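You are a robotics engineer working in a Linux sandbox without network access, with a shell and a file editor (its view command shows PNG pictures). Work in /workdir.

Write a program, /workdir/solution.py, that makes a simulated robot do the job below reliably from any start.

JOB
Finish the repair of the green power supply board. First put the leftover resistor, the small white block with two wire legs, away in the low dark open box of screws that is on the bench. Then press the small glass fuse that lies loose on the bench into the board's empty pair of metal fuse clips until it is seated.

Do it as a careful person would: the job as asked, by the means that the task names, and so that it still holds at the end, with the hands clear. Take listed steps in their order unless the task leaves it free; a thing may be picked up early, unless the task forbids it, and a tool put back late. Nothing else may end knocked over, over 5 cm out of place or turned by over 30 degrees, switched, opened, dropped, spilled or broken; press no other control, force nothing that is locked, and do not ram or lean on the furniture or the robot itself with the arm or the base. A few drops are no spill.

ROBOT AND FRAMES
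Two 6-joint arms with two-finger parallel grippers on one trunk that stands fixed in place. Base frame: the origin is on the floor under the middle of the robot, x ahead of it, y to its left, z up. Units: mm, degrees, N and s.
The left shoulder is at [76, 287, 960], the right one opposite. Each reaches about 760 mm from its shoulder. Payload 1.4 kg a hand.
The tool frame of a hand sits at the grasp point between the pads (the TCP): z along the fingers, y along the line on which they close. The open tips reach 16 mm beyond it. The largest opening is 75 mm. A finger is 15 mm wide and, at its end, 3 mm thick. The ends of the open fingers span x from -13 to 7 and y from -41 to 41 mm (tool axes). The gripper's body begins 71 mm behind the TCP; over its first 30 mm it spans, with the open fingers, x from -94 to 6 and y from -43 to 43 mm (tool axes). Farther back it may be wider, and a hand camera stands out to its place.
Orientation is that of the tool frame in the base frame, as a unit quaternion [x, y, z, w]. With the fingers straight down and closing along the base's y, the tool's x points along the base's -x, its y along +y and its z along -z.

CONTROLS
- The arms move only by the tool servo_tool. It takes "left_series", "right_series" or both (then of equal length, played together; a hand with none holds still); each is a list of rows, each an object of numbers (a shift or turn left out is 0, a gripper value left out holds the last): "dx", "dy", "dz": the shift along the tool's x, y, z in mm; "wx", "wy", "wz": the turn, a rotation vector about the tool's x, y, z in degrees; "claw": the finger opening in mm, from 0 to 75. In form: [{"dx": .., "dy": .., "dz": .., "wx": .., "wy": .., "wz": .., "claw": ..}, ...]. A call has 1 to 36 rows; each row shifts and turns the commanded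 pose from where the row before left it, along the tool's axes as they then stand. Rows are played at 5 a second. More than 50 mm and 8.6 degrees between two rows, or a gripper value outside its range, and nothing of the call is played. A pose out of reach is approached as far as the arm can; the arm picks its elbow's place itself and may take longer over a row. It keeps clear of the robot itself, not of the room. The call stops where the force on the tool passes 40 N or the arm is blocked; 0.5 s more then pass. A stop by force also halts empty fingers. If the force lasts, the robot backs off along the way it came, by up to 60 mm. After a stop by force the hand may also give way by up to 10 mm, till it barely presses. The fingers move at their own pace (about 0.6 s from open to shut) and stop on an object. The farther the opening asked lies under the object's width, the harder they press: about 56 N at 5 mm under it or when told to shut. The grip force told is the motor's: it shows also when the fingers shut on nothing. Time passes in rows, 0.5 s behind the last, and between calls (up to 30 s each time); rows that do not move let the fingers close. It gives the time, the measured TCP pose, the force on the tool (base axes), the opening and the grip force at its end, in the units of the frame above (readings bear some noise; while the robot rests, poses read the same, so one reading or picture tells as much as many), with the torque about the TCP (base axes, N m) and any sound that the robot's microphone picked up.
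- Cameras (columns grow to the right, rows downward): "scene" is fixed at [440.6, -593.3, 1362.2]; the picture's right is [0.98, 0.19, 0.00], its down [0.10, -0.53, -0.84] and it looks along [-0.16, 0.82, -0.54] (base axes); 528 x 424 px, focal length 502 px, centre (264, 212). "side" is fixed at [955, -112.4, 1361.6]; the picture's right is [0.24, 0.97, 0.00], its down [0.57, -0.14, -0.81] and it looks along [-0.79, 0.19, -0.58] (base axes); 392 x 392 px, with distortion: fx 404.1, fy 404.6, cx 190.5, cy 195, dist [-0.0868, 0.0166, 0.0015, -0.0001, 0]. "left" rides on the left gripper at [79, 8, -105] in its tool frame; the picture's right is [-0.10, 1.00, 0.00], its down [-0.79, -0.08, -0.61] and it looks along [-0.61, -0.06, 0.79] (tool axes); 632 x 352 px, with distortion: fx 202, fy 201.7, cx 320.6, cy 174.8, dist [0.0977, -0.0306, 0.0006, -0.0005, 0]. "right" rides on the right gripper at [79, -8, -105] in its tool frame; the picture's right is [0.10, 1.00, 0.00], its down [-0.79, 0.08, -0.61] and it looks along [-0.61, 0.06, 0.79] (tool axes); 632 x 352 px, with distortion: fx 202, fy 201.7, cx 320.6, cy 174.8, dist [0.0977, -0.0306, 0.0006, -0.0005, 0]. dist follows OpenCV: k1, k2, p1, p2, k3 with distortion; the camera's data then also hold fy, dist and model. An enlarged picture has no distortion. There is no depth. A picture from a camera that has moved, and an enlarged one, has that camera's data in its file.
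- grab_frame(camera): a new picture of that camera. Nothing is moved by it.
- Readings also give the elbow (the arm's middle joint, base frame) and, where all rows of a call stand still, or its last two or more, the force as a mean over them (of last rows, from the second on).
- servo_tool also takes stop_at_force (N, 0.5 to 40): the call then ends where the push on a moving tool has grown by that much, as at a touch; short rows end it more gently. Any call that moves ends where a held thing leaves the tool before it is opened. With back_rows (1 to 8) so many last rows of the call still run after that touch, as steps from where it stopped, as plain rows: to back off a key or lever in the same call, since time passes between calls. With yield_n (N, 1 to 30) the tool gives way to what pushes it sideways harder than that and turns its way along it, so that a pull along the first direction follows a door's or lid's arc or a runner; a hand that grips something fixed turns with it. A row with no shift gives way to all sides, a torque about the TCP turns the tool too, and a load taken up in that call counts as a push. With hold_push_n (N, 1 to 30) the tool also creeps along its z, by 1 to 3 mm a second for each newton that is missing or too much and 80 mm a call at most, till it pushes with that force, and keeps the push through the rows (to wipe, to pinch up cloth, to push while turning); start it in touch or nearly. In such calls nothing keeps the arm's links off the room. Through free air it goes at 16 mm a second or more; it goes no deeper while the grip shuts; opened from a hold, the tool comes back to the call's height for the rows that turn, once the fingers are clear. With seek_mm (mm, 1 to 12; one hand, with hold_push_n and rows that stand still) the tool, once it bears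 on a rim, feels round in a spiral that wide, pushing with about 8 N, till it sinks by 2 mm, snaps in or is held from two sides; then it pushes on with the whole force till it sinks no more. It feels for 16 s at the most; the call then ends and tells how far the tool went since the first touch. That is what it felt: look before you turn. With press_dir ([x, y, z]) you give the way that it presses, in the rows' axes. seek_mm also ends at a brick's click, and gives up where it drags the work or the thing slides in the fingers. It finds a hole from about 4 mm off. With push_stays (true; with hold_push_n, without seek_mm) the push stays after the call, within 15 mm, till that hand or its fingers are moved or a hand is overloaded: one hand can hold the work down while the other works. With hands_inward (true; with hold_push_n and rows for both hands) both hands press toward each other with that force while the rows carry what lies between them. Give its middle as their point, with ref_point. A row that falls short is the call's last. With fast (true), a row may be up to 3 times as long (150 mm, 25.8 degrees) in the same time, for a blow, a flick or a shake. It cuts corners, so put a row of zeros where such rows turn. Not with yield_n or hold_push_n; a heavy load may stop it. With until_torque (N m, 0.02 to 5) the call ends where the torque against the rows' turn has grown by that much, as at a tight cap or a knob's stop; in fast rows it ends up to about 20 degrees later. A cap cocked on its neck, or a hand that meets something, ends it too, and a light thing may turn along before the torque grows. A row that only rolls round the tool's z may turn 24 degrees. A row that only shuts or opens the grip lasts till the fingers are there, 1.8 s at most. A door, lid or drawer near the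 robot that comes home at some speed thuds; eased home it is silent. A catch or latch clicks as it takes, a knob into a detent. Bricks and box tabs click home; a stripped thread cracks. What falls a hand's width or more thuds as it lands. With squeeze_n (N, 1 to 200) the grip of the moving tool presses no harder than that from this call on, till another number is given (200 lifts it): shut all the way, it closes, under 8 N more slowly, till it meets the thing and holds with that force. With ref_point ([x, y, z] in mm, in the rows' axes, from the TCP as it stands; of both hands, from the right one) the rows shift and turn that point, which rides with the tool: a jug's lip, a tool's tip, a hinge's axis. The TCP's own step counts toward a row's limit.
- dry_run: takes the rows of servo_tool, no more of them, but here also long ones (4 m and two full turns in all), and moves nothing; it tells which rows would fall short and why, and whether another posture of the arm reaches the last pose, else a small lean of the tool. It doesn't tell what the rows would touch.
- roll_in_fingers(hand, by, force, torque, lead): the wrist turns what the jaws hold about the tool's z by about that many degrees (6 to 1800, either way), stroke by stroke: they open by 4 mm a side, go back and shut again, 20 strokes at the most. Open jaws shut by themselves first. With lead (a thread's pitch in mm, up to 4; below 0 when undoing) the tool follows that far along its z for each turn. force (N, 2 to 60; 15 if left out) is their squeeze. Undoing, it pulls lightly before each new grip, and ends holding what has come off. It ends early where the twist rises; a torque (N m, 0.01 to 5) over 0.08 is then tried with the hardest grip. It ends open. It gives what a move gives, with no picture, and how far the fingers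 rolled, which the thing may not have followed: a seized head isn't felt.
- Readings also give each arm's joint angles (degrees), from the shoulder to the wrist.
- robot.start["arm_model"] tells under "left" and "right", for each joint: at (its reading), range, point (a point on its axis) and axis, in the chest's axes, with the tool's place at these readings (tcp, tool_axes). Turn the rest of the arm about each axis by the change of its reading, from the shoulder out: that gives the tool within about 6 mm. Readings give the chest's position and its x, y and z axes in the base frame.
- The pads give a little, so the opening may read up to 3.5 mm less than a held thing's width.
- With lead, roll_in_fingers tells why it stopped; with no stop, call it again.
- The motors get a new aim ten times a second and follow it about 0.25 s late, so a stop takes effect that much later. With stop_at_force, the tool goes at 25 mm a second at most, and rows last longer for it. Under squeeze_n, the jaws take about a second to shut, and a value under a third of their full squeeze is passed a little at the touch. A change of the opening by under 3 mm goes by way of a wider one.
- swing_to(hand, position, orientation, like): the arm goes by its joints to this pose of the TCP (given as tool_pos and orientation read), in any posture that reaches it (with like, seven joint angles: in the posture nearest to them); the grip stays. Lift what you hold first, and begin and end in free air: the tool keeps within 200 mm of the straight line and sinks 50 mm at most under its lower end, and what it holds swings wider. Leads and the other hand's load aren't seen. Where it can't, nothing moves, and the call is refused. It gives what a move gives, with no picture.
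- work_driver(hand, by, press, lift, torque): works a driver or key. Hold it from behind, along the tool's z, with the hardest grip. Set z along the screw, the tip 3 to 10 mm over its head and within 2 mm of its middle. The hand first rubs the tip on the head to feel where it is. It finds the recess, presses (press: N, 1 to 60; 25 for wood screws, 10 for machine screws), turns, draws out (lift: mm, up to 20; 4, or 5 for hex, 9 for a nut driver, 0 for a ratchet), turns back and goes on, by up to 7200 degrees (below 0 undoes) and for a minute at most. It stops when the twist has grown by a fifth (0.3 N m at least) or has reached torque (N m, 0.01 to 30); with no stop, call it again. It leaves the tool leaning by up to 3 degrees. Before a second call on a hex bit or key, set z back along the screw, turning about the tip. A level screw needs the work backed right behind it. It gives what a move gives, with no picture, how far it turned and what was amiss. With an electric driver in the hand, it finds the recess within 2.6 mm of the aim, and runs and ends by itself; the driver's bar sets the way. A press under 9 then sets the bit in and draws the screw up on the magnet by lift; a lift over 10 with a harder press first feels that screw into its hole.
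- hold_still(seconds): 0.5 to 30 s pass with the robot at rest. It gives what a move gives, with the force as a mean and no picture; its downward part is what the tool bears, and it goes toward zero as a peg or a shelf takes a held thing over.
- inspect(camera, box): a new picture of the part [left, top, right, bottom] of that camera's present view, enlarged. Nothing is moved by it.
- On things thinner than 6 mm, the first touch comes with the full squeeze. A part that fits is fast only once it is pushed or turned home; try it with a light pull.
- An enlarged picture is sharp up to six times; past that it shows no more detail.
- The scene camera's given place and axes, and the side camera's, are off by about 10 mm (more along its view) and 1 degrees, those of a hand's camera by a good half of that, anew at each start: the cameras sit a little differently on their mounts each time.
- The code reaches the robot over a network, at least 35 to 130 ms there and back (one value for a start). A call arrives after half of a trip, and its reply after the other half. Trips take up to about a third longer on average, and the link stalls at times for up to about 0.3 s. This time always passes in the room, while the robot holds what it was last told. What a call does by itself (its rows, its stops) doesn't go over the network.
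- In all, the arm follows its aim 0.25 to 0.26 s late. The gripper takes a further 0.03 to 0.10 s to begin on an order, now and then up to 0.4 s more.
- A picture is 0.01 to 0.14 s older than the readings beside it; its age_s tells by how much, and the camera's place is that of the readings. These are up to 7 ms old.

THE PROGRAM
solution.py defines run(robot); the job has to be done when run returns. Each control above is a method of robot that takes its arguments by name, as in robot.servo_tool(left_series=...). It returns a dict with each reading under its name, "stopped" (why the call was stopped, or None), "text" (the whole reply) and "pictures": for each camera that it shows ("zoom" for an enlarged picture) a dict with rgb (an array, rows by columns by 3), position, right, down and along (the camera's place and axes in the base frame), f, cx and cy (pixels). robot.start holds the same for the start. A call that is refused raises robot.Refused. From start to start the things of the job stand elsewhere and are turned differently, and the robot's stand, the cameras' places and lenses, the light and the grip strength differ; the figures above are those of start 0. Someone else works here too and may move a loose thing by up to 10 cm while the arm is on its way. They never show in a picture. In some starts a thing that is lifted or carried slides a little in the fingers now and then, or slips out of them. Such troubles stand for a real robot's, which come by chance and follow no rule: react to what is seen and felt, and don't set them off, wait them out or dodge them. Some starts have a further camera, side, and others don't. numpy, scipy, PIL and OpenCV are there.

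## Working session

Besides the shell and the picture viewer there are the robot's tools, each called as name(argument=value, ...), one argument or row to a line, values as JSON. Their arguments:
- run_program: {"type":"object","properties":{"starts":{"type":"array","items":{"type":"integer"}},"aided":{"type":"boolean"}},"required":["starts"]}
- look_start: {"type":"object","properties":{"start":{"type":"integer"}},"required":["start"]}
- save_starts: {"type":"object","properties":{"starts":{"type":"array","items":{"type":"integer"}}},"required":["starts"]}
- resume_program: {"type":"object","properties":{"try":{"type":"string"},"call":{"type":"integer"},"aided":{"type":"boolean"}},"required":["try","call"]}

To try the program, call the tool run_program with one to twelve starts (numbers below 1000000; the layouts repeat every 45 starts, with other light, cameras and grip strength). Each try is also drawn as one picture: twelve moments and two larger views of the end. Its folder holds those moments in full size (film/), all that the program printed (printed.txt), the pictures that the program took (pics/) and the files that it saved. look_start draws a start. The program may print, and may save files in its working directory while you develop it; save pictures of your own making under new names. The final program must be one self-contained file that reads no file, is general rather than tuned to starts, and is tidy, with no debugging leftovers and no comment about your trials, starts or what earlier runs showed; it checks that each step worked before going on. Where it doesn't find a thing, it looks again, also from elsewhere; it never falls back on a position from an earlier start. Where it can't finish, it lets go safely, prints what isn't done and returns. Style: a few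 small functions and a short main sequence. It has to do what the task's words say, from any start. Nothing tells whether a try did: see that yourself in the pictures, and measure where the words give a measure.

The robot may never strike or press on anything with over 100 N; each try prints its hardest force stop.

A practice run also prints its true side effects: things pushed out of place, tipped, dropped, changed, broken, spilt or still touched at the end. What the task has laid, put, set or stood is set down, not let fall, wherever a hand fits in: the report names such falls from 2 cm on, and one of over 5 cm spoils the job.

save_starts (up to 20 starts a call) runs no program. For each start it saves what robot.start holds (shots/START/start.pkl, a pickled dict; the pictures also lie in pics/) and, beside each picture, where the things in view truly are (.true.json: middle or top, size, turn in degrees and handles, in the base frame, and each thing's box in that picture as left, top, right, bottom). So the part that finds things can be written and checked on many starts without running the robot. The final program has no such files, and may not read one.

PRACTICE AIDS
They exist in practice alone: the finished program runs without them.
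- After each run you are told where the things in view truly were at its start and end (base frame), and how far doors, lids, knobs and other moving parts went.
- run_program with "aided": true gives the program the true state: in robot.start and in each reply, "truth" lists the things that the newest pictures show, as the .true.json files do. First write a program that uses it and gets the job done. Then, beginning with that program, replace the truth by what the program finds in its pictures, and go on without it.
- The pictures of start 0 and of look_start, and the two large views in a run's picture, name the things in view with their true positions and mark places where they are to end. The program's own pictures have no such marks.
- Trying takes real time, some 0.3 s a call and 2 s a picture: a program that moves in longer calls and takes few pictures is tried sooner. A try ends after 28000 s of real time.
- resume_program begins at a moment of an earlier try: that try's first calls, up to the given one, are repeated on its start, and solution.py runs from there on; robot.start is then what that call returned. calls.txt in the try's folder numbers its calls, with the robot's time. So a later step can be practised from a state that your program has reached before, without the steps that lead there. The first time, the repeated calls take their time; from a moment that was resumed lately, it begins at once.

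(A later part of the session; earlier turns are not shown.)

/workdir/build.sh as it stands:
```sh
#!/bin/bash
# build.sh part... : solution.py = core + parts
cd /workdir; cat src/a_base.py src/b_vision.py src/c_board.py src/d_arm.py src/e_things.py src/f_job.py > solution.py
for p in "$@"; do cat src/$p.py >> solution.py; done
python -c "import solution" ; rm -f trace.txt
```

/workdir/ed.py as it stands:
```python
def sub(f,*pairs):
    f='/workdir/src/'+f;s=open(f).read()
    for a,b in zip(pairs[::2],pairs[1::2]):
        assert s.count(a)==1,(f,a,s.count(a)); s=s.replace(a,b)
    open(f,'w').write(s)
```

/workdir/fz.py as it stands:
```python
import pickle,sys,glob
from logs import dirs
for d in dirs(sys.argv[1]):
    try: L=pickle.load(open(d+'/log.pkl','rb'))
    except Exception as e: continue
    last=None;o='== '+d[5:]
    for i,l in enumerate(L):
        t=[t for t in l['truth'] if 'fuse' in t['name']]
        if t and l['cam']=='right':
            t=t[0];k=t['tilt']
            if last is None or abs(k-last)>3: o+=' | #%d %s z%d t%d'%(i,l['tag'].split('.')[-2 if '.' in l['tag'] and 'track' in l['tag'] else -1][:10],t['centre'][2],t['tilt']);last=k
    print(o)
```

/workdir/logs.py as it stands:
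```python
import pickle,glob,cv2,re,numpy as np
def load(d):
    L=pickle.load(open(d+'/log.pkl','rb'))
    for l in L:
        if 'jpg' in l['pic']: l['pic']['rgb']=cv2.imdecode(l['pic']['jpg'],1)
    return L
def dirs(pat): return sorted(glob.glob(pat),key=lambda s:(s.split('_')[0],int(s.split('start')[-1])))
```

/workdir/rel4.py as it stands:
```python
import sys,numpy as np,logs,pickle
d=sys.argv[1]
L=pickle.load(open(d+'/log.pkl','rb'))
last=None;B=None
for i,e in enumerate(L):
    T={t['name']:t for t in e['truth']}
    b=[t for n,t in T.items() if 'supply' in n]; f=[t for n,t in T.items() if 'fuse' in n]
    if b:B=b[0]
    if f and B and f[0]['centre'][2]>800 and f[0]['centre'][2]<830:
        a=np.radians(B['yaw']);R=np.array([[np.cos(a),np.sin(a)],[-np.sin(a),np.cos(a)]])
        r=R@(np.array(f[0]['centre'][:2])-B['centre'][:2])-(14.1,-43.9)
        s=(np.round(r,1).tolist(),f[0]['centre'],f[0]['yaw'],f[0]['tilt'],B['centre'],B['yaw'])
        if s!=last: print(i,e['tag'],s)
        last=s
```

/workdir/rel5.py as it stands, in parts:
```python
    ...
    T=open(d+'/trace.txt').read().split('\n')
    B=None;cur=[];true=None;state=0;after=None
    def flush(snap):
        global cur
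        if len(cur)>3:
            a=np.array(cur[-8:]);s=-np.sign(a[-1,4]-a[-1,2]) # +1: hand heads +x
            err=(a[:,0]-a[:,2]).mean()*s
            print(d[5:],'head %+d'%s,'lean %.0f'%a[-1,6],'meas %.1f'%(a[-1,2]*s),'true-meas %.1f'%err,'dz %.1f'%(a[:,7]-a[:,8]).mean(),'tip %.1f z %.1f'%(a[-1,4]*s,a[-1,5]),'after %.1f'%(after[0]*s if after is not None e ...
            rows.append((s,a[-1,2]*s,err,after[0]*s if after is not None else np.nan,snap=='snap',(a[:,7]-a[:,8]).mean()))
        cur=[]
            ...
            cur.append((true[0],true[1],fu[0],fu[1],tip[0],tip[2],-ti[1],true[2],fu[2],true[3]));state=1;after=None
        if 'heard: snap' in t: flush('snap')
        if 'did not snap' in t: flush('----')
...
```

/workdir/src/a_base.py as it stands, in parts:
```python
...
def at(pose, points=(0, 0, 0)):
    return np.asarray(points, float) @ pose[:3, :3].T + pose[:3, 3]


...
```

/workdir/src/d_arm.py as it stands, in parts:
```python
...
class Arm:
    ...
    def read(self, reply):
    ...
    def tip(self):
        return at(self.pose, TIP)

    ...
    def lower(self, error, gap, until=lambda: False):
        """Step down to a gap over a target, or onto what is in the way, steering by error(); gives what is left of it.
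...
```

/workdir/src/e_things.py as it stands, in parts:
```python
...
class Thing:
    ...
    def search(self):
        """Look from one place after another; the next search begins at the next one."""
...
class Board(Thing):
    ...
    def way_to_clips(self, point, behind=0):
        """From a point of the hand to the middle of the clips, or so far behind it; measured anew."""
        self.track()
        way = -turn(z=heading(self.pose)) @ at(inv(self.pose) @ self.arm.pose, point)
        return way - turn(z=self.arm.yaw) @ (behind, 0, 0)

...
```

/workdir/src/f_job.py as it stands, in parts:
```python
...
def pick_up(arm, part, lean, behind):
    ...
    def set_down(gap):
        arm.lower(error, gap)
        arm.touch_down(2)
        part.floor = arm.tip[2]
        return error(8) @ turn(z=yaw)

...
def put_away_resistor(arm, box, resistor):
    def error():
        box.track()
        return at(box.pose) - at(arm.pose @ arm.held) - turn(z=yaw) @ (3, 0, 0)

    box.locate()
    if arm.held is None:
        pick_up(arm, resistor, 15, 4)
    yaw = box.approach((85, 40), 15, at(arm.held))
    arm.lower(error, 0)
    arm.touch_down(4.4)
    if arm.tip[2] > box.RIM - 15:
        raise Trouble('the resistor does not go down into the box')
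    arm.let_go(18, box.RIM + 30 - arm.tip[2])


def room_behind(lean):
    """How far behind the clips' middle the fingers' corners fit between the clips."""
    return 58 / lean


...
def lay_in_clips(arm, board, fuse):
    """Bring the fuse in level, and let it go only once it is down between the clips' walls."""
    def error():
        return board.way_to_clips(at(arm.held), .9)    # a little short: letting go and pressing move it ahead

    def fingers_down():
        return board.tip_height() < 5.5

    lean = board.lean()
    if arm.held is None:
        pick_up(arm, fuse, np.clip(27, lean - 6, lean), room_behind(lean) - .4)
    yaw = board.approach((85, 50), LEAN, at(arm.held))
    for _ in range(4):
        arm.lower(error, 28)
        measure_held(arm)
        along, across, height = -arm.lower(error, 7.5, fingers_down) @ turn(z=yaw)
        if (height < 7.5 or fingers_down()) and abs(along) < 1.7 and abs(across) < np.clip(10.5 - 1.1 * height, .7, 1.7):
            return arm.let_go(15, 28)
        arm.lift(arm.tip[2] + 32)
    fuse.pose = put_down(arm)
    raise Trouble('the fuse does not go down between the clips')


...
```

run_program(
  starts=[45,75,46,57,68,70,79,47,48,49,61,83],
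  aided=true,
)

```text
start 45: the program ran to its end; ended at 171 s after 233 calls; force stops 0; side effects: none; picture: runs/056_start45/film.png
truly, at the start (base frame, mm): power resistor middle [359.0, 149.0, 784.0], turned 105.0 degrees; box of wood screws middle [457.0, 226.0, 806.0], turned -160.0 degrees; power supply board middle [459.0, -29.0, 813.0], turned 40.0 degrees; fan rotor middle [455.0, -25.0, 797.0], turned to -0.0 degrees (shut 0.0, open 360.0); glass fuse middle [440.0, -180.0, 783.0], turned -90.0 degrees; board wire middle [563.0, -7.0, 792.0]; board wire middle [565.0, -16.0, 792.0]
truly, at the end (base frame, mm): power resistor middle [459.0, 227.0, 787.0], turned -161.0 degrees; box of wood screws middle [457.0, 226.0, 806.0], turned -160.0 degrees; power supply board middle [459.0, -29.0, 813.0], turned 40.0 degrees; right bench drawer middle [531.0, -375.0, 666.0], slid to 0.0 (shut 0.0, open 300.0)
truly, parts that move: fan rotor turns from 0 (shut) to 360 (open) degrees: -0 at the start, -0 to -0 on the way, -0 at the end; right bench drawer slides from 0 (shut) to 300 (open) mm: 0 at the start, 0 to 0 on the way, 0 at the end; left bench drawer slides from 0 (shut) to 300 (open) mm: 0 at the start, 0 to 0 on the way, 0 at the end; air heat knob turns from 0 (shut) to 270 (open) degrees: 0 at the start, 0 to 0 on the way, 0 at the end; air switch turns from -12 (shut) to 12 (open) degrees: -12 at the start, -12 to -12 on the way, -12 at the end; air flow knob turns from 0 (shut) to 270 (open) degrees: 135 at the start, 135 to 135 on the way, 135 at the end; alcohol spray bottle trigger turns from 0 (shut) to 20 (open) degrees: -0 at the start, -0 to -0 on the way, -0 at the end
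Done.

start 75: the program ran to its end; ended at 185 s after 242 calls; force stops 0; side effects: none; picture: runs/056_start75/film.png
truly, at the start (base frame, mm): power resistor middle [361.0, 224.0, 784.0], turned -134.0 degrees; box of wood screws middle [512.0, 219.0, 806.0], turned 167.0 degrees; power supply board middle [403.0, -57.0, 813.0], turned 83.0 degrees; fan rotor middle [397.0, -56.0, 797.0], turned to -0.0 degrees (shut 0.0, open 360.0); glass fuse middle [440.0, -180.0, 783.0], turned -90.0 degrees; board wire middle [464.0, 31.0, 792.0]; board wire middle [472.0, 25.0, 792.0]
truly, at the end (base frame, mm): power resistor middle [515.0, 218.0, 787.0], turned 167.0 degrees; box of wood screws middle [512.0, 219.0, 806.0], turned 167.0 degrees; power supply board middle [403.0, -57.0, 813.0], turned 83.0 degrees; fan rotor middle [397.0, -56.0, 797.0], turned to 0.0 degrees (shut 0.0, open 360.0); right bench drawer middle [531.0, -375.0, 666.0], slid to 0.0 (shut 0.0, open 300.0); glass fuse middle [448.0, -49.0, 819.0], turned -97.0 degrees; left bench drawer middle [531.0, 335.0, 666.0], slid to 0.0 (shut 0.0, open 300.0)
truly, parts that move: fan rotor turns from 0 (shut) to 360 (open) degrees: -0 at the start, -0 to -0 on the way, 0 at the end; right bench drawer slides from 0 (shut) to 300 (open) mm: 0 at the start, 0 to 0 on the way, 0 at the end; left bench drawer slides from 0 (shut) to 300 (open) mm: 0 at the start, 0 to 0 on the way, 0 at the end; air heat knob turns from 0 (shut) to 270 (open) degrees: 0 at the start, 0 to 0 on the way, 0 at the end; iron switch turns from -12 (shut) to 12 (open) degrees: -12 at the start, -12 to -12 on the way, -12 at the end
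Done.

start 46: the program ran to its end; ended at 347 s after 445 calls; force stops 0; side effects: none; picture: runs/056_start46/film.png
truly, at the start (base frame, mm): power resistor middle [424.0, 61.0, 784.0], turned 142.0 degrees; box of wood screws middle [579.0, 188.0, 806.0], turned -82.0 degrees; power supply board middle [587.0, -22.0, 813.0], turned 55.0 degrees; fan rotor middle [582.0, -18.0, 797.0], turned to -0.0 degrees (shut 0.0, open 360.0)
truly, at the end (base frame, mm): power resistor middle [582.0, 188.0, 787.0], turned 97.0 degrees; box of wood screws middle [579.0, 188.0, 806.0], turned -82.0 degrees; power supply board middle [587.0, -22.0, 813.0], turned 55.0 degrees
truly, parts that move: fan rotor turns from 0 (shut) to 360 (open) degrees: -0 at the start, -0 to 0.1 on the way, 0.1 at the end; left bench drawer slides from 0 (shut) to 300 (open) mm: 0 at the start, 0 to 0 on the way, 0 at the end; air heat knob turns from 0 (shut) to 270 (open) degrees: 0 at the start, 0 to 0 on the way, 0 at the end; air flow knob turns from 0 (shut) to 270 (open) degrees: 135 at the start, 135 to 135 on the way, 135 at the end; iron heat knob turns from 0 (shut) to 270 (open) degrees: 0 at the start, 0 to 0 on the way, 0 at the end; air switch turns from -12 (shut) to 12 (open) degrees: -12 at the start, -12 to -12 on the way, -12 at the end; iron switch turns from -12 (shut) to 12 (open) degrees: -12 at the start, -12 to -12 on the way, -12 at the end; right bench drawer slides from 0 (shut) to 300 (open) mm: 0 at the start, 0 to 0 on the way, 0 at the end
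Trying again, as the box is not where it was.
The clips did not snap; taking the fuse out again.
Done.

start 57: the program ran to its end; ended at 185 s after 261 calls; force stops 0; side effects: none; picture: runs/056_start57/film.png
truly, at the start (base frame, mm): power resistor middle [365.0, 96.0, 784.0], turned 71.0 degrees; box of wood screws middle [532.0, 143.0, 806.0], turned 13.0 degrees; power supply board middle [532.0, -33.0, 813.0], turned 95.0 degrees; glass fuse middle [440.0, -180.0, 783.0], turned -90.0 degrees; fan rotor middle [526.0, -34.0, 797.0], turned to -0.0 degrees (shut 0.0, open 360.0); board wire middle [572.0, 65.0, 792.0]; board wire middle [581.0, 62.0, 792.0]
truly, at the end (base frame, mm): power resistor middle [533.0, 142.0, 787.0], turned -166.0 degrees; box of wood screws middle [532.0, 143.0, 806.0], turned 13.0 degrees; power supply board middle [532.0, -33.0, 813.0], turned 95.0 degrees; right bench drawer middle [531.0, -375.0, 666.0], slid to 0.0 (shut 0.0, open 300.0); left bench drawer middle [531.0, 335.0, 666.0], slid to 0.0 (shut 0.0, open 300.0)
truly, parts that move: fan rotor turns from 0 (shut) to 360 (open) degrees: -0 at the start, -0 to -0 on the way, -0 at the end; right bench drawer slides from 0 (shut) to 300 (open) mm: 0 at the start, 0 to 0 on the way, 0 at the end; left bench drawer slides from 0 (shut) to 300 (open) mm: 0 at the start, 0 to 0 on the way, 0 at the end; air heat knob turns from 0 (shut) to 270 (open) degrees: 0 at the start, 0 to 0 on the way, 0 at the end; air flow knob turns from 0 (shut) to 270 (open) degrees: 135 at the start, 135 to 135 on the way, 135 at the end; iron heat knob turns from 0 (shut) to 270 (open) degrees: 0 at the start, 0 to 0 on the way, 0 at the end; air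 switch turns from -12 (shut) to 12 (open) degrees: -12 at the start, -12 to -12 on the way, -12 at the end; iron switch turns from -12 (shut) to 12 (open) degrees: -12 at the start, -12 to -12 on the way, -12 at the end
Done.

start 68: the program ran to its end; ended at 181 s after 223 calls; force stops 0; side effects: none; picture: runs/056_start68/film.png
truly, at the start (base frame, mm): power resistor middle [361.0, 164.0, 784.0], turned -49.0 degrees; box of wood screws middle [510.0, 147.0, 806.0], turned -7.0 degrees; power supply board middle [516.0, 0.0, 813.0], turned 80.0 degrees; glass fuse middle [440.0, -180.0, 783.0], turned -90.0 degrees; fan rotor middle [510.0, 1.0, 797.0], turned to 0.0 degrees (shut 0.0, open 360.0); board wire middle [580.0, 85.0, 792.0]; board wire middle [588.0, 79.0, 792.0]
truly, at the end (base frame, mm): power resistor middle [509.0, 145.0, 787.0], turned -6.0 degrees; box of wood screws middle [510.0, 147.0, 806.0], turned -7.0 degrees; power supply board middle [516.0, 0.0, 813.0], turned 80.0 degrees; right bench drawer middle [531.0, -375.0, 666.0], slid to 0.0 (shut 0.0, open 300.0)
truly, parts that move: fan rotor turns from 0 (shut) to 360 (open) degrees: 0 at the start, 0 to 0 on the way, -0 at the end; right bench drawer slides from 0 (shut) to 300 (open) mm: 0 at the start, 0 to 0 on the way, 0 at the end; left bench drawer slides from 0 (shut) to 300 (open) mm: 0 at the start, 0 to 0 on the way, 0 at the end; air heat knob turns from 0 (shut) to 270 (open) degrees: 0 at the start, 0 to 0 on the way, 0 at the end; air flow knob turns from 0 (shut) to 270 (open) degrees: 135 at the start, 135 to 135 on the way, 135 at the end; iron heat knob turns from 0 (shut) to 270 (open) degrees: 0 at the start, 0 to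 0 on the way, 0 at the end; alcohol spray bottle trigger turns from 0 (shut) to 20 (open) degrees: -0 at the start, -0 to -0 on the way, -0 at the end
Done.

start 70: the program ran to its end; ended at 172 s after 235 calls; force stops 0; side effects: none; picture: runs/056_start70/film.png
truly, at the start (base frame, mm): power resistor middle [389.0, -21.0, 784.0], turned -53.0 degrees; box of wood screws middle [492.0, 240.0, 806.0], turned 57.0 degrees; power supply board middle [556.0, -58.0, 813.0], turned 92.0 degrees; glass fuse middle [440.0, -230.0, 783.0], turned -90.0 degrees; fan rotor middle [550.0, -58.0, 797.0], turned to 0.0 degrees (shut 0.0, open 360.0); board wire middle [603.0, 38.0, 792.0]; board wire middle [611.0, 34.0, 792.0]
truly, at the end (base frame, mm): power resistor middle [494.0, 238.0, 787.0], turned 59.0 degrees; box of wood screws middle [492.0, 240.0, 806.0], turned 57.0 degrees; power supply board middle [556.0, -58.0, 813.0], turned 92.0 degrees; right bench drawer middle [531.0, -425.0, 666.0], slid to 0.0 (shut 0.0, open 300.0)
truly, parts that move: fan rotor turns from 0 (shut) to 360 (open) degrees: 0 at the start, 0 to 0 on the way, -0 at the end; right bench drawer slides from 0 (shut) to 300 (open) mm: 0 at the start, 0 to 0 on the way, 0 at the end; left bench drawer slides from 0 (shut) to 300 (open) mm: 0 at the start, 0 to 0 on the way, 0 at the end; alcohol spray bottle trigger turns from 0 (shut) to 20 (open) degrees: -0 at the start, -0 to -0 on the way, -0 at the end
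Done.

start 79: the program ran to its end; ended at 215 s after 302 calls; force stops 0; side effects: none; picture: runs/056_start79/film.png
truly, at the start (base frame, mm): power resistor middle [455.0, 166.0, 784.0], turned -60.0 degrees; box of wood screws middle [507.0, 322.0, 806.0], turned -167.0 degrees; power supply board middle [518.0, 6.0, 813.0], turned 107.0 degrees; glass fuse middle [490.0, -130.0, 783.0], turned -90.0 degrees; board wire middle [536.0, 111.0, 792.0]; fan rotor middle [512.0, 4.0, 797.0], turned to -0.0 degrees (shut 0.0, open 360.0); board wire middle [546.0, 110.0, 792.0]
truly, at the end (base frame, mm): power resistor middle [508.0, 322.0, 787.0], turned 13.0 degrees; box of wood screws middle [507.0, 322.0, 806.0], turned -167.0 degrees; power supply board middle [518.0, 6.0, 813.0], turned 107.0 degrees
truly, parts that move: fan rotor turns from 0 (shut) to 360 (open) degrees: -0 at the start, -0 to -0 on the way, -0 at the end; left bench drawer slides from 0 (shut) to 300 (open) mm: 0 at the start, 0 to 0 on the way, 0 at the end; air heat knob turns from 0 (shut) to 270 (open) degrees: 0 at the start, 0 to 0 on the way, 0 at the end; air flow knob turns from 0 (shut) to 270 (open) degrees: 135 at the start, 135 to 135 on the way, 135 at the end; right bench drawer slides from 0 (shut) to 300 (open) mm: 0 at the start, 0 to 0 on the way, 0 at the end; iron heat knob turns from 0 (shut) to 270 (open) degrees: 0 at the start, 0 to 0 on the way, 0 at the end; iron switch turns from -12 (shut) to 12 (open) degrees: -12 at the start, -12 to -12 on the way, -12 at the end; alcohol spray bottle trigger turns from 0 (shut) to 20 (open) degrees: -0 at the start, -0 to -0 on the way, -0 at the end
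Done.

start 47: the program ran to its end; ended at 185 s after 247 calls; force stops 0; side effects: none; picture: runs/056_start47/film.png
truly, at the start (base frame, mm): power resistor middle [306.0, 55.0, 784.0], turned 178.0 degrees; box of wood screws middle [408.0, 285.0, 806.0], turned 94.0 degrees; power supply board middle [485.0, 24.0, 813.0], turned 32.0 degrees; glass fuse middle [390.0, -130.0, 783.0], turned -90.0 degrees; fan rotor middle [482.0, 29.0, 797.0], turned to -0.0 degrees (shut 0.0, open 360.0); board wire middle [590.0, 34.0, 790.0]; board wire middle [593.0, 25.0, 790.0]
truly, at the end (base frame, mm): power resistor middle [407.0, 283.0, 787.0], turned 95.0 degrees; box of wood screws middle [408.0, 285.0, 806.0], turned 94.0 degrees; power supply board middle [485.0, 24.0, 813.0], turned 32.0 degrees; left bench drawer middle [481.0, 385.0, 666.0], slid to 0.0 (shut 0.0, open 300.0); right bench drawer middle [481.0, -325.0, 666.0], slid to 0.0 (shut 0.0, open 300.0)
truly, parts that move: fan rotor turns from 0 (shut) to 360 (open) degrees: -0 at the start, -0 to -0 on the way, -0 at the end; right bench drawer slides from 0 (shut) to 300 (open) mm: 0 at the start, 0 to 0 on the way, 0 at the end; left bench drawer slides from 0 (shut) to 300 (open) mm: 0 at the start, 0 to 0 on the way, 0 at the end; air heat knob turns from 0 (shut) to 270 (open) degrees: 0 at the start, 0 to 0 on the way, 0 at the end; air flow knob turns from 0 (shut) to 270 (open) degrees: 135 at the start, 135 to 135 on the way, 135 at the end; air switch turns from -12 (shut) to 12 (open) degrees: -12 at the start, -12 to -12 on the way, -12 at the end; iron heat knob turns from 0 (shut) to 270 (open) degrees: 0 at the start, 0 to 0 on the way, 0 at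 the end; iron switch turns from -12 (shut) to 12 (open) degrees: -12 at the start, -12 to -12 on the way, -12 at the end
Done.

start 48: the program ran to its end; ended at 176 s after 250 calls; force stops 0; side effects: none; picture: runs/056_start48/film.png
truly, at the start (base frame, mm): power resistor middle [394.0, 272.0, 784.0], turned 31.0 degrees; box of wood screws middle [539.0, 266.0, 806.0], turned 171.0 degrees; power supply board middle [440.0, 13.0, 813.0], turned 146.0 degrees; glass fuse middle [440.0, -130.0, 783.0], turned -90.0 degrees; right bench drawer middle [531.0, -325.0, 666.0], slid to 0.0 (shut 0.0, open 300.0); board wire middle [388.0, 106.0, 792.0]; board wire middle [396.0, 111.0, 792.0]; fan rotor middle [436.0, 8.0, 797.0], turned to -0.0 degrees (shut 0.0, open 360.0); charging plug middle [719.0, -348.0, 784.0], turned -165.0 degrees; mobile phone middle [740.0, -425.0, 784.0], turned -165.0 degrees; iron cord middle [752.0, -161.0, 788.0]; air gun hose middle [727.0, -56.0, 811.0]
truly, at the end (base frame, mm): power resistor middle [549.0, 263.0, 787.0], turned -10.0 degrees; box of wood screws middle [539.0, 266.0, 806.0], turned 170.0 degrees; power supply board middle [440.0, 13.0, 813.0], turned 146.0 degrees; board wire middle [396.0, 111.0, 792.0]; board wire middle [388.0, 106.0, 792.0]; glass fuse middle [452.0, 57.0, 819.0], turned 146.0 degrees; left bench drawer middle [531.0, 385.0, 666.0], slid to 0.0 (shut 0.0, open 300.0)
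truly, parts that move: right bench drawer slides from 0 (shut) to 300 (open) mm: 0 at the start, 0 to 0 on the way, 0 at the end; fan rotor turns from 0 (shut) to 360 (open) degrees: -0 at the start, -0 to -0 on the way, -0 at the end; left bench drawer slides from 0 (shut) to 300 (open) mm: 0 at the start, 0 to 0 on the way, 0 at the end; air heat knob turns from 0 (shut) to 270 (open) degrees: 0 at the start, 0 to 0 on the way, 0 at the end
Done.

start 49: the program ran to its end; ended at 189 s after 258 calls; force stops 0; side effects: none; picture: runs/056_start49/film.png
truly, at the start (base frame, mm): power resistor middle [327.0, 90.0, 784.0], turned -28.0 degrees; box of wood screws middle [446.0, 220.0, 806.0], turned 145.0 degrees; power supply board middle [469.0, -74.0, 813.0], turned -23.0 degrees; glass fuse middle [390.0, -230.0, 783.0], turned -90.0 degrees; fan rotor middle [471.0, -68.0, 797.0], turned to -0.0 degrees (shut 0.0, open 360.0); board wire middle [530.0, -162.0, 792.0]; board wire middle [537.0, -156.0, 792.0]; air gun hose middle [677.0, -156.0, 811.0]
truly, at the end (base frame, mm): power resistor middle [451.0, 216.0, 787.0], turned -35.0 degrees; box of wood screws middle [446.0, 220.0, 806.0], turned 145.0 degrees; power supply board middle [469.0, -74.0, 813.0], turned -23.0 degrees; glass fuse middle [465.0, -119.0, 819.0], turned 157.0 degrees; right bench drawer middle [481.0, -425.0, 666.0], slid to 0.0 (shut 0.0, open 300.0); board wire middle [530.0, -162.0, 792.0]; board wire middle [537.0, -156.0, 792.0]; left bench drawer middle [481.0, 285.0, 666.0], slid to 0.0 (shut 0.0, open 300.0); fan rotor middle [471.0, -68.0, 797.0], turned to -0.0 degrees (shut 0.0, open 360.0)
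truly, parts that move: fan rotor turns from 0 (shut) to 360 (open) degrees: -0 at the start, -0 to -0 on the way, -0 at the end; right bench drawer slides from 0 (shut) to 300 (open) mm: 0 at the start, 0 to 0 on the way, 0 at the end; left bench drawer slides from 0 (shut) to 300 (open) mm: 0 at the start, 0 to 0 on the way, 0 at the end; range dial turns from 0 (shut) to 324 (open) degrees: 252 at the start, 252 to 252 on the way, 252 at the end; air heat knob turns from 0 (shut) to 270 (open) degrees: 0 at the start, 0 to 0 on the way, 0 at the end; air switch turns from -12 (shut) to 12 (open) degrees: -12 at the start, -12 to -12 on the way, -12 at the end; alcohol spray bottle trigger turns from 0 (shut) to 20 (open) degrees: -0 at the start, -0 to -0 on the way, -0 at the end
Done.

start 61: the program ran to its end; ended at 178 s after 229 calls; force stops 0; side effects: none; picture: runs/056_start61/film.png
truly, at the start (base frame, mm): power resistor middle [312.0, 196.0, 784.0], turned -143.0 degrees; box of wood screws middle [423.0, 159.0, 806.0], turned -175.0 degrees; power supply board middle [488.0, 12.0, 813.0], turned -103.0 degrees; glass fuse middle [390.0, -130.0, 783.0], turned -90.0 degrees; board wire middle [412.0, -64.0, 792.0]; board wire middle [419.0, -70.0, 792.0]; fan rotor middle [494.0, 10.0, 797.0], turned to -0.0 degrees (shut 0.0, open 360.0)
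truly, at the end (base frame, mm): power resistor middle [426.0, 159.0, 787.0], turned -176.0 degrees; box of wood screws middle [423.0, 159.0, 806.0], turned -175.0 degrees; power supply board middle [488.0, 12.0, 813.0], turned -103.0 degrees; left bench drawer middle [481.0, 385.0, 666.0], slid to 0.0 (shut 0.0, open 300.0); right bench drawer middle [481.0, -325.0, 666.0], slid to 0.0 (shut 0.0, open 300.0); board wire middle [419.0, -70.0, 792.0]; board wire middle [412.0, -64.0, 792.0]
truly, parts that move: fan rotor turns from 0 (shut) to 360 (open) degrees: -0 at the start, -0 to -0 on the way, -0 at the end; right bench drawer slides from 0 (shut) to 300 (open) mm: 0 at the start, 0 to 0 on the way, 0 at the end; left bench drawer slides from 0 (shut) to 300 (open) mm: 0 at the start, 0 to 0 on the way, 0 at the end; air heat knob turns from 0 (shut) to 270 (open) degrees: 0 at the start, 0 to 0 on the way, 0 at the end; air flow knob turns from 0 (shut) to 270 (open) degrees: 135 at the start, 135 to 135 on the way, 135 at the end; iron heat knob turns from 0 (shut) to 270 (open) degrees: 0 at the start, 0 to 0 on the way, 0 at the end
Done.

start 83: the program ran to its end; ended at 187 s after 239 calls; force stops 0; side effects: none; picture: runs/056_start83/film.png
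truly, at the start (base frame, mm): power resistor middle [351.0, 81.0, 784.0], turned -70.0 degrees; box of wood screws middle [536.0, 167.0, 806.0], turned -174.0 degrees; power supply board middle [505.0, -7.0, 813.0], turned -7.0 degrees; glass fuse middle [440.0, -130.0, 783.0], turned -90.0 degrees; fan rotor middle [506.0, -1.0, 797.0], turned to -0.0 degrees (shut 0.0, open 360.0); board wire middle [588.0, -75.0, 792.0]; board wire middle [594.0, -67.0, 792.0]
truly, at the end (base frame, mm): power resistor middle [540.0, 166.0, 787.0], turned 7.0 degrees; box of wood screws middle [536.0, 167.0, 806.0], turned -174.0 degrees; power supply board middle [505.0, -7.0, 813.0], turned -7.0 degrees; left bench drawer middle [531.0, 385.0, 666.0], slid to 0.0 (shut 0.0, open 300.0)
truly, parts that move: fan rotor turns from 0 (shut) to 360 (open) degrees: -0 at the start, -0 to -0 on the way, 0 at the end; left bench drawer slides from 0 (shut) to 300 (open) mm: 0 at the start, 0 to 0 on the way, 0 at the end; air flow knob turns from 0 (shut) to 270 (open) degrees: 135 at the start, 135 to 135 on the way, 135 at the end; iron heat knob turns from 0 (shut) to 270 (open) degrees: 0 at the start, 0 to 0 on the way, 0 at the end; iron switch turns from -12 (shut) to 12 (open) degrees: -12 at the start, -12 to -12 on the way, -12 at the end; right bench drawer slides from 0 (shut) to 300 (open) mm: 0 at the start, 0 to 0 on the way, 0 at the end
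Done.
```

```bash
cd /workdir; python rel5.py 'runs/056_*'; python fz.py 'runs/056_*'|cut -c1-250; python rel4.py runs/056_start46; grep -B12 -m1 "box is not" runs/056_start46/trace.txt | grep -v "^  look" | cut -c1-200
```

```text
056_start45 head +1 lean 24 meas -0.6 true-meas 1.6 dz -0.7 tip -3.3 z 5.4 after 1.1 tilt 1.0 snap
056_start46 head +1 lean 41 meas -0.3 true-meas 1.7 dz 0.1 tip -1.8 z 3.9 after 0.5 tilt 10.0 ----
056_start46 head -1 lean 40 meas 1.6 true-meas -4.0 dz -0.7 tip 1.3 z 5.4 after -1.9 tilt 11.0 snap
056_start47 head +1 lean 23 meas 0.2 true-meas 2.0 dz -0.5 tip -1.3 z 4.2 after 1.9 tilt 1.0 snap
056_start48 head -1 lean 25 meas -0.3 true-meas 0.4 dz -0.2 tip -2.0 z 3.6 after 0.3 tilt 3.0 snap
056_start49 head +1 lean 24 meas -0.3 true-meas 0.6 dz -0.1 tip -1.3 z 4.1 after 0.2 tilt 2.0 snap
056_start57 head +1 lean 32 meas -1.5 true-meas 1.1 dz -0.5 tip -1.8 z 3.7 after 0.1 tilt 11.0 snap
056_start61 head -1 lean 23 meas -0.5 true-meas 0.2 dz -0.3 tip -3.8 z 5.1 after -0.1 tilt 2.0 snap
056_start68 head +1 lean 34 meas 0.1 true-meas 1.3 dz -0.3 tip -0.4 z 3.0 after 0.8 tilt 7.0 snap
056_start70 head +1 lean 32 meas -0.5 true-meas 1.5 dz -0.3 tip -2.9 z 5.5 after 1.4 tilt 9.0 snap
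056_start75 head +1 lean 24 meas -1.0 true-meas 1.1 dz -0.9 tip -3.5 z 4.3 after 0.4 tilt 1.0 snap
056_start79 head -1 lean 30 meas 1.5 true-meas -0.9 dz 0.3 tip 0.7 z 4.0 after 0.3 tilt 17.0 snap
056_start83 head +1 lean 24 meas -0.7 true-meas 0.7 dz 0.1 tip -3.1 z 4.6 after 0.3 tilt 3.0 snap
1 9 meas -0.51 0.5 err 1.28 0.42 after 0.74 0.57
-1 4 meas 0.57 0.98 err -1.08 1.74 after -0.35 0.9
0.06870265736008502 [0.29377448 0.6469779 ]
== 056_start45 | #42 calibrate_ z783 t0
== 056_start46 | #55 search_r z783 t0 | #84 approach z917 t12 | #103 lower z819 t0 | #160 approach z911 t14 | #178 lower z819 t0
== 056_start47 | #46 calibrate_ z783 t0 | #93 lower z820 t16
== 056_start48 | #44 calibrate_ z783 t0 | #74 approach z913 t7 | #75 approach z867 t3
== 056_start49 | #43 calibrate_ z783 t0
== 056_start57 | #42 calibrate_ z783 t0 | #72 approach z905 t14 | #75 lower z846 t10 | #104 lower z819 t0
== 056_start61 | #42 calibrate_ z783 t0
== 056_start68 | #43 calibrate_ z783 t0 | #72 approach z913 t11 | #74 lower z867 t7 | #89 lower z819 t0
== 056_start70 | #45 calibrate_ z783 t0 | #74 approach z906 t13 | #77 lower z847 t9 | #89 lower z820 t16
== 056_start75 | #47 calibrate_ z783 t0
== 056_start79 | #51 calibrate_ z783 t0 | #93 approach z906 t21 | #96 lower z845 t17 | #122 lower z819 t0
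== 056_start83 | #49 calibrate_ z783 t0
99 lay_in_clips.lower.track_r ([1.1, -0.4], [632.0, -35.0, 829.0], -124.0, 10, [587.0, -22.0, 813.0], 55.0)
100 lay_in_clips.lower.track_r ([-0.9, 0.6], [630.0, -36.0, 823.0], -124.0, 9, [587.0, -22.0, 813.0], 55.0)
101 lay_in_clips.lower.track_r ([-0.3, -0.2], [631.0, -36.0, 823.0], -124.0, 9, [587.0, -22.0, 813.0], 55.0)
102 lay_in_clips.lower.track_r ([1.9, 0.2], [632.0, -34.0, 821.0], -124.0, 10, [587.0, -22.0, 813.0], 55.0)
103 press_home.lower.track_r ([0.5, 0.4], [631.0, -35.0, 819.0], -124.0, 0, [587.0, -22.0, 813.0], 55.0)
111 press_home.lower.track_r ([1.3, 1.0], [631.0, -34.0, 819.0], -125.0, 0, [587.0, -22.0, 813.0], 55.0)
121 take_from_clips.approach.track_r ([4.1, 0.5], [633.0, -32.0, 819.0], -125.0, 0, [587.0, -22.0, 813.0], 55.0)
175 lay_in_clips.lower.track_r ([3.3, -0.1], [633.0, -33.0, 829.0], -124.0, 11, [587.0, -22.0, 813.0], 55.0)
176 lay_in_clips.lower.track_r ([2.7, 0.7], [632.0, -33.0, 824.0], -124.0, 11, [587.0, -22.0, 813.0], 55.0)
177 lay_in_clips.lower.track_r ([2.7, 0.7], [632.0, -33.0, 822.0], -124.0, 11, [587.0, -22.0, 813.0], 55.0)
178 press_home.lower.track_r ([1.9, 0.2], [632.0, -34.0, 819.0], -124.0, 0, [587.0, -22.0, 813.0], 55.0)
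t60.9 l put_away_resistor.lower.shift d [ 2.5  0.3 -7.1] got [-0.1 -0.3 -4.7] tip [572.8 198.5 850.6] F [-4.8  1.8 -0.1] w 8.4   
   #35 BOX 0.63 [579.6 188.7 828.5] yaw 100.4 moved [ 1.5 -4.7 -3.5] tool [ 3.   4.  40.3]
t62.0 l put_away_resistor.lower.shift d [ 2.9 -0.2 -5.9] got [ -0.    0.2 -10.2] tip [572.8 198.7 840.4] F [-5.   1.  -0.6] w 8.4   
   #36 BOX 0.55 [581.  188.1 829.2] yaw 101.4 moved [ 2.  -4.1 -2.8] tool [-1.1  5.4 30.1]
t63.0 l put_away_resistor.lower.shift d [ 3.6 -0.8 -3.3] got [ 2.2 -0.5 -7.6] tip [575.3 198.  832.8] F [ 3.5 -1.1  1.1] w 8.4   
   #37 BOX 0.55 [572.8 193.5 822.7] yaw 101.7 moved [-7.6  2.2 -9.3] tool [ 7.9 -7.1 28.1]
t64.1 l put_away_resistor.lower.shift d [-4.9  7.  -3. ] got [-2.7  3.3 -5.1] tip [576.7 200.7 829.6] F [ 0.8 -0.4 -0.9] w 8.4   
   #38 BOX 0.30 [586.8 203.3 825. ] yaw 106.4 moved [14.6  0.  -7. ] tool [11.   8.4 24.8]
!! Trying again, as the box is not where it was.
```

```bash
cd /workdir; python - <<'E'
import ed
ed.sub('f_job.py',
"way_to_clips(at(arm.held), .9)    # a little short: letting go and pressing move it ahead","way_to_clips(at(arm.held), .5)    # a little short, as pressing moves it ahead",
"room_behind(lean) - .4)","room_behind(lean))",
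"part.floor = arm.tip[2]\n","part.floor = arm.tip[2] - .45    # the unloaded fingers hover\n",
"arm.lower(error, 0)","arm.lower(error, 6)")
s=open('rel5.py').read()
s=s.replace("s=-np.sign(a[-1,4]-a[-1,2])","s=-np.sign(np.median(ptip[-6:])) if ptip else 1").replace("B=None;cur=[]","ptip=[];B=None;cur=[]")
s=s.replace("        if 'heard: snap' in t","        m=re.search(r'BOARD .*tip \\[(.*?)\\]',t)\n        if m and state==2: ptip.append(float(m[1].split()[0]))\n        if 'heard: snap' in t")
open('rel5.py','w').write(s)
E
./build.sh hooks; python rel5.py 'runs/056_*' | tail -16 | cut -c1-60
```

```text
056_start45 head +1 lean 24 meas -0.6 true-meas 1.6 dz -0.7 
056_start46 head +1 lean 41 meas -0.3 true-meas 1.7 dz 0.1 t
056_start46 head +1 lean 40 meas -1.6 true-meas 4.0 dz -0.7 
056_start47 head +1 lean 23 meas 0.2 true-meas 2.0 dz -0.5 t
056_start48 head -1 lean 25 meas -0.3 true-meas 0.4 dz -0.2 
056_start49 head +1 lean 24 meas -0.3 true-meas 0.6 dz -0.1 
056_start57 head +1 lean 32 meas -1.5 true-meas 1.1 dz -0.5 
056_start61 head -1 lean 23 meas -0.5 true-meas 0.2 dz -0.3 
056_start68 head +1 lean 34 meas 0.1 true-meas 1.3 dz -0.3 t
056_start70 head +1 lean 32 meas -0.5 true-meas 1.5 dz -0.3 
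056_start75 head +1 lean 24 meas -1.0 true-meas 1.1 dz -0.9 
056_start79 head +1 lean 30 meas -1.5 true-meas 0.9 dz 0.3 t
056_start83 head +1 lean 24 meas -0.7 true-meas 0.7 dz 0.1 t
1 11 meas -0.7 0.6 err 1.49 0.87 after 0.75 0.7
-1 2 meas -0.4 0.1 err 0.29 0.1 after 0.06 0.21
-0.4271785323179453 [-1.11440211  0.96155954]
```

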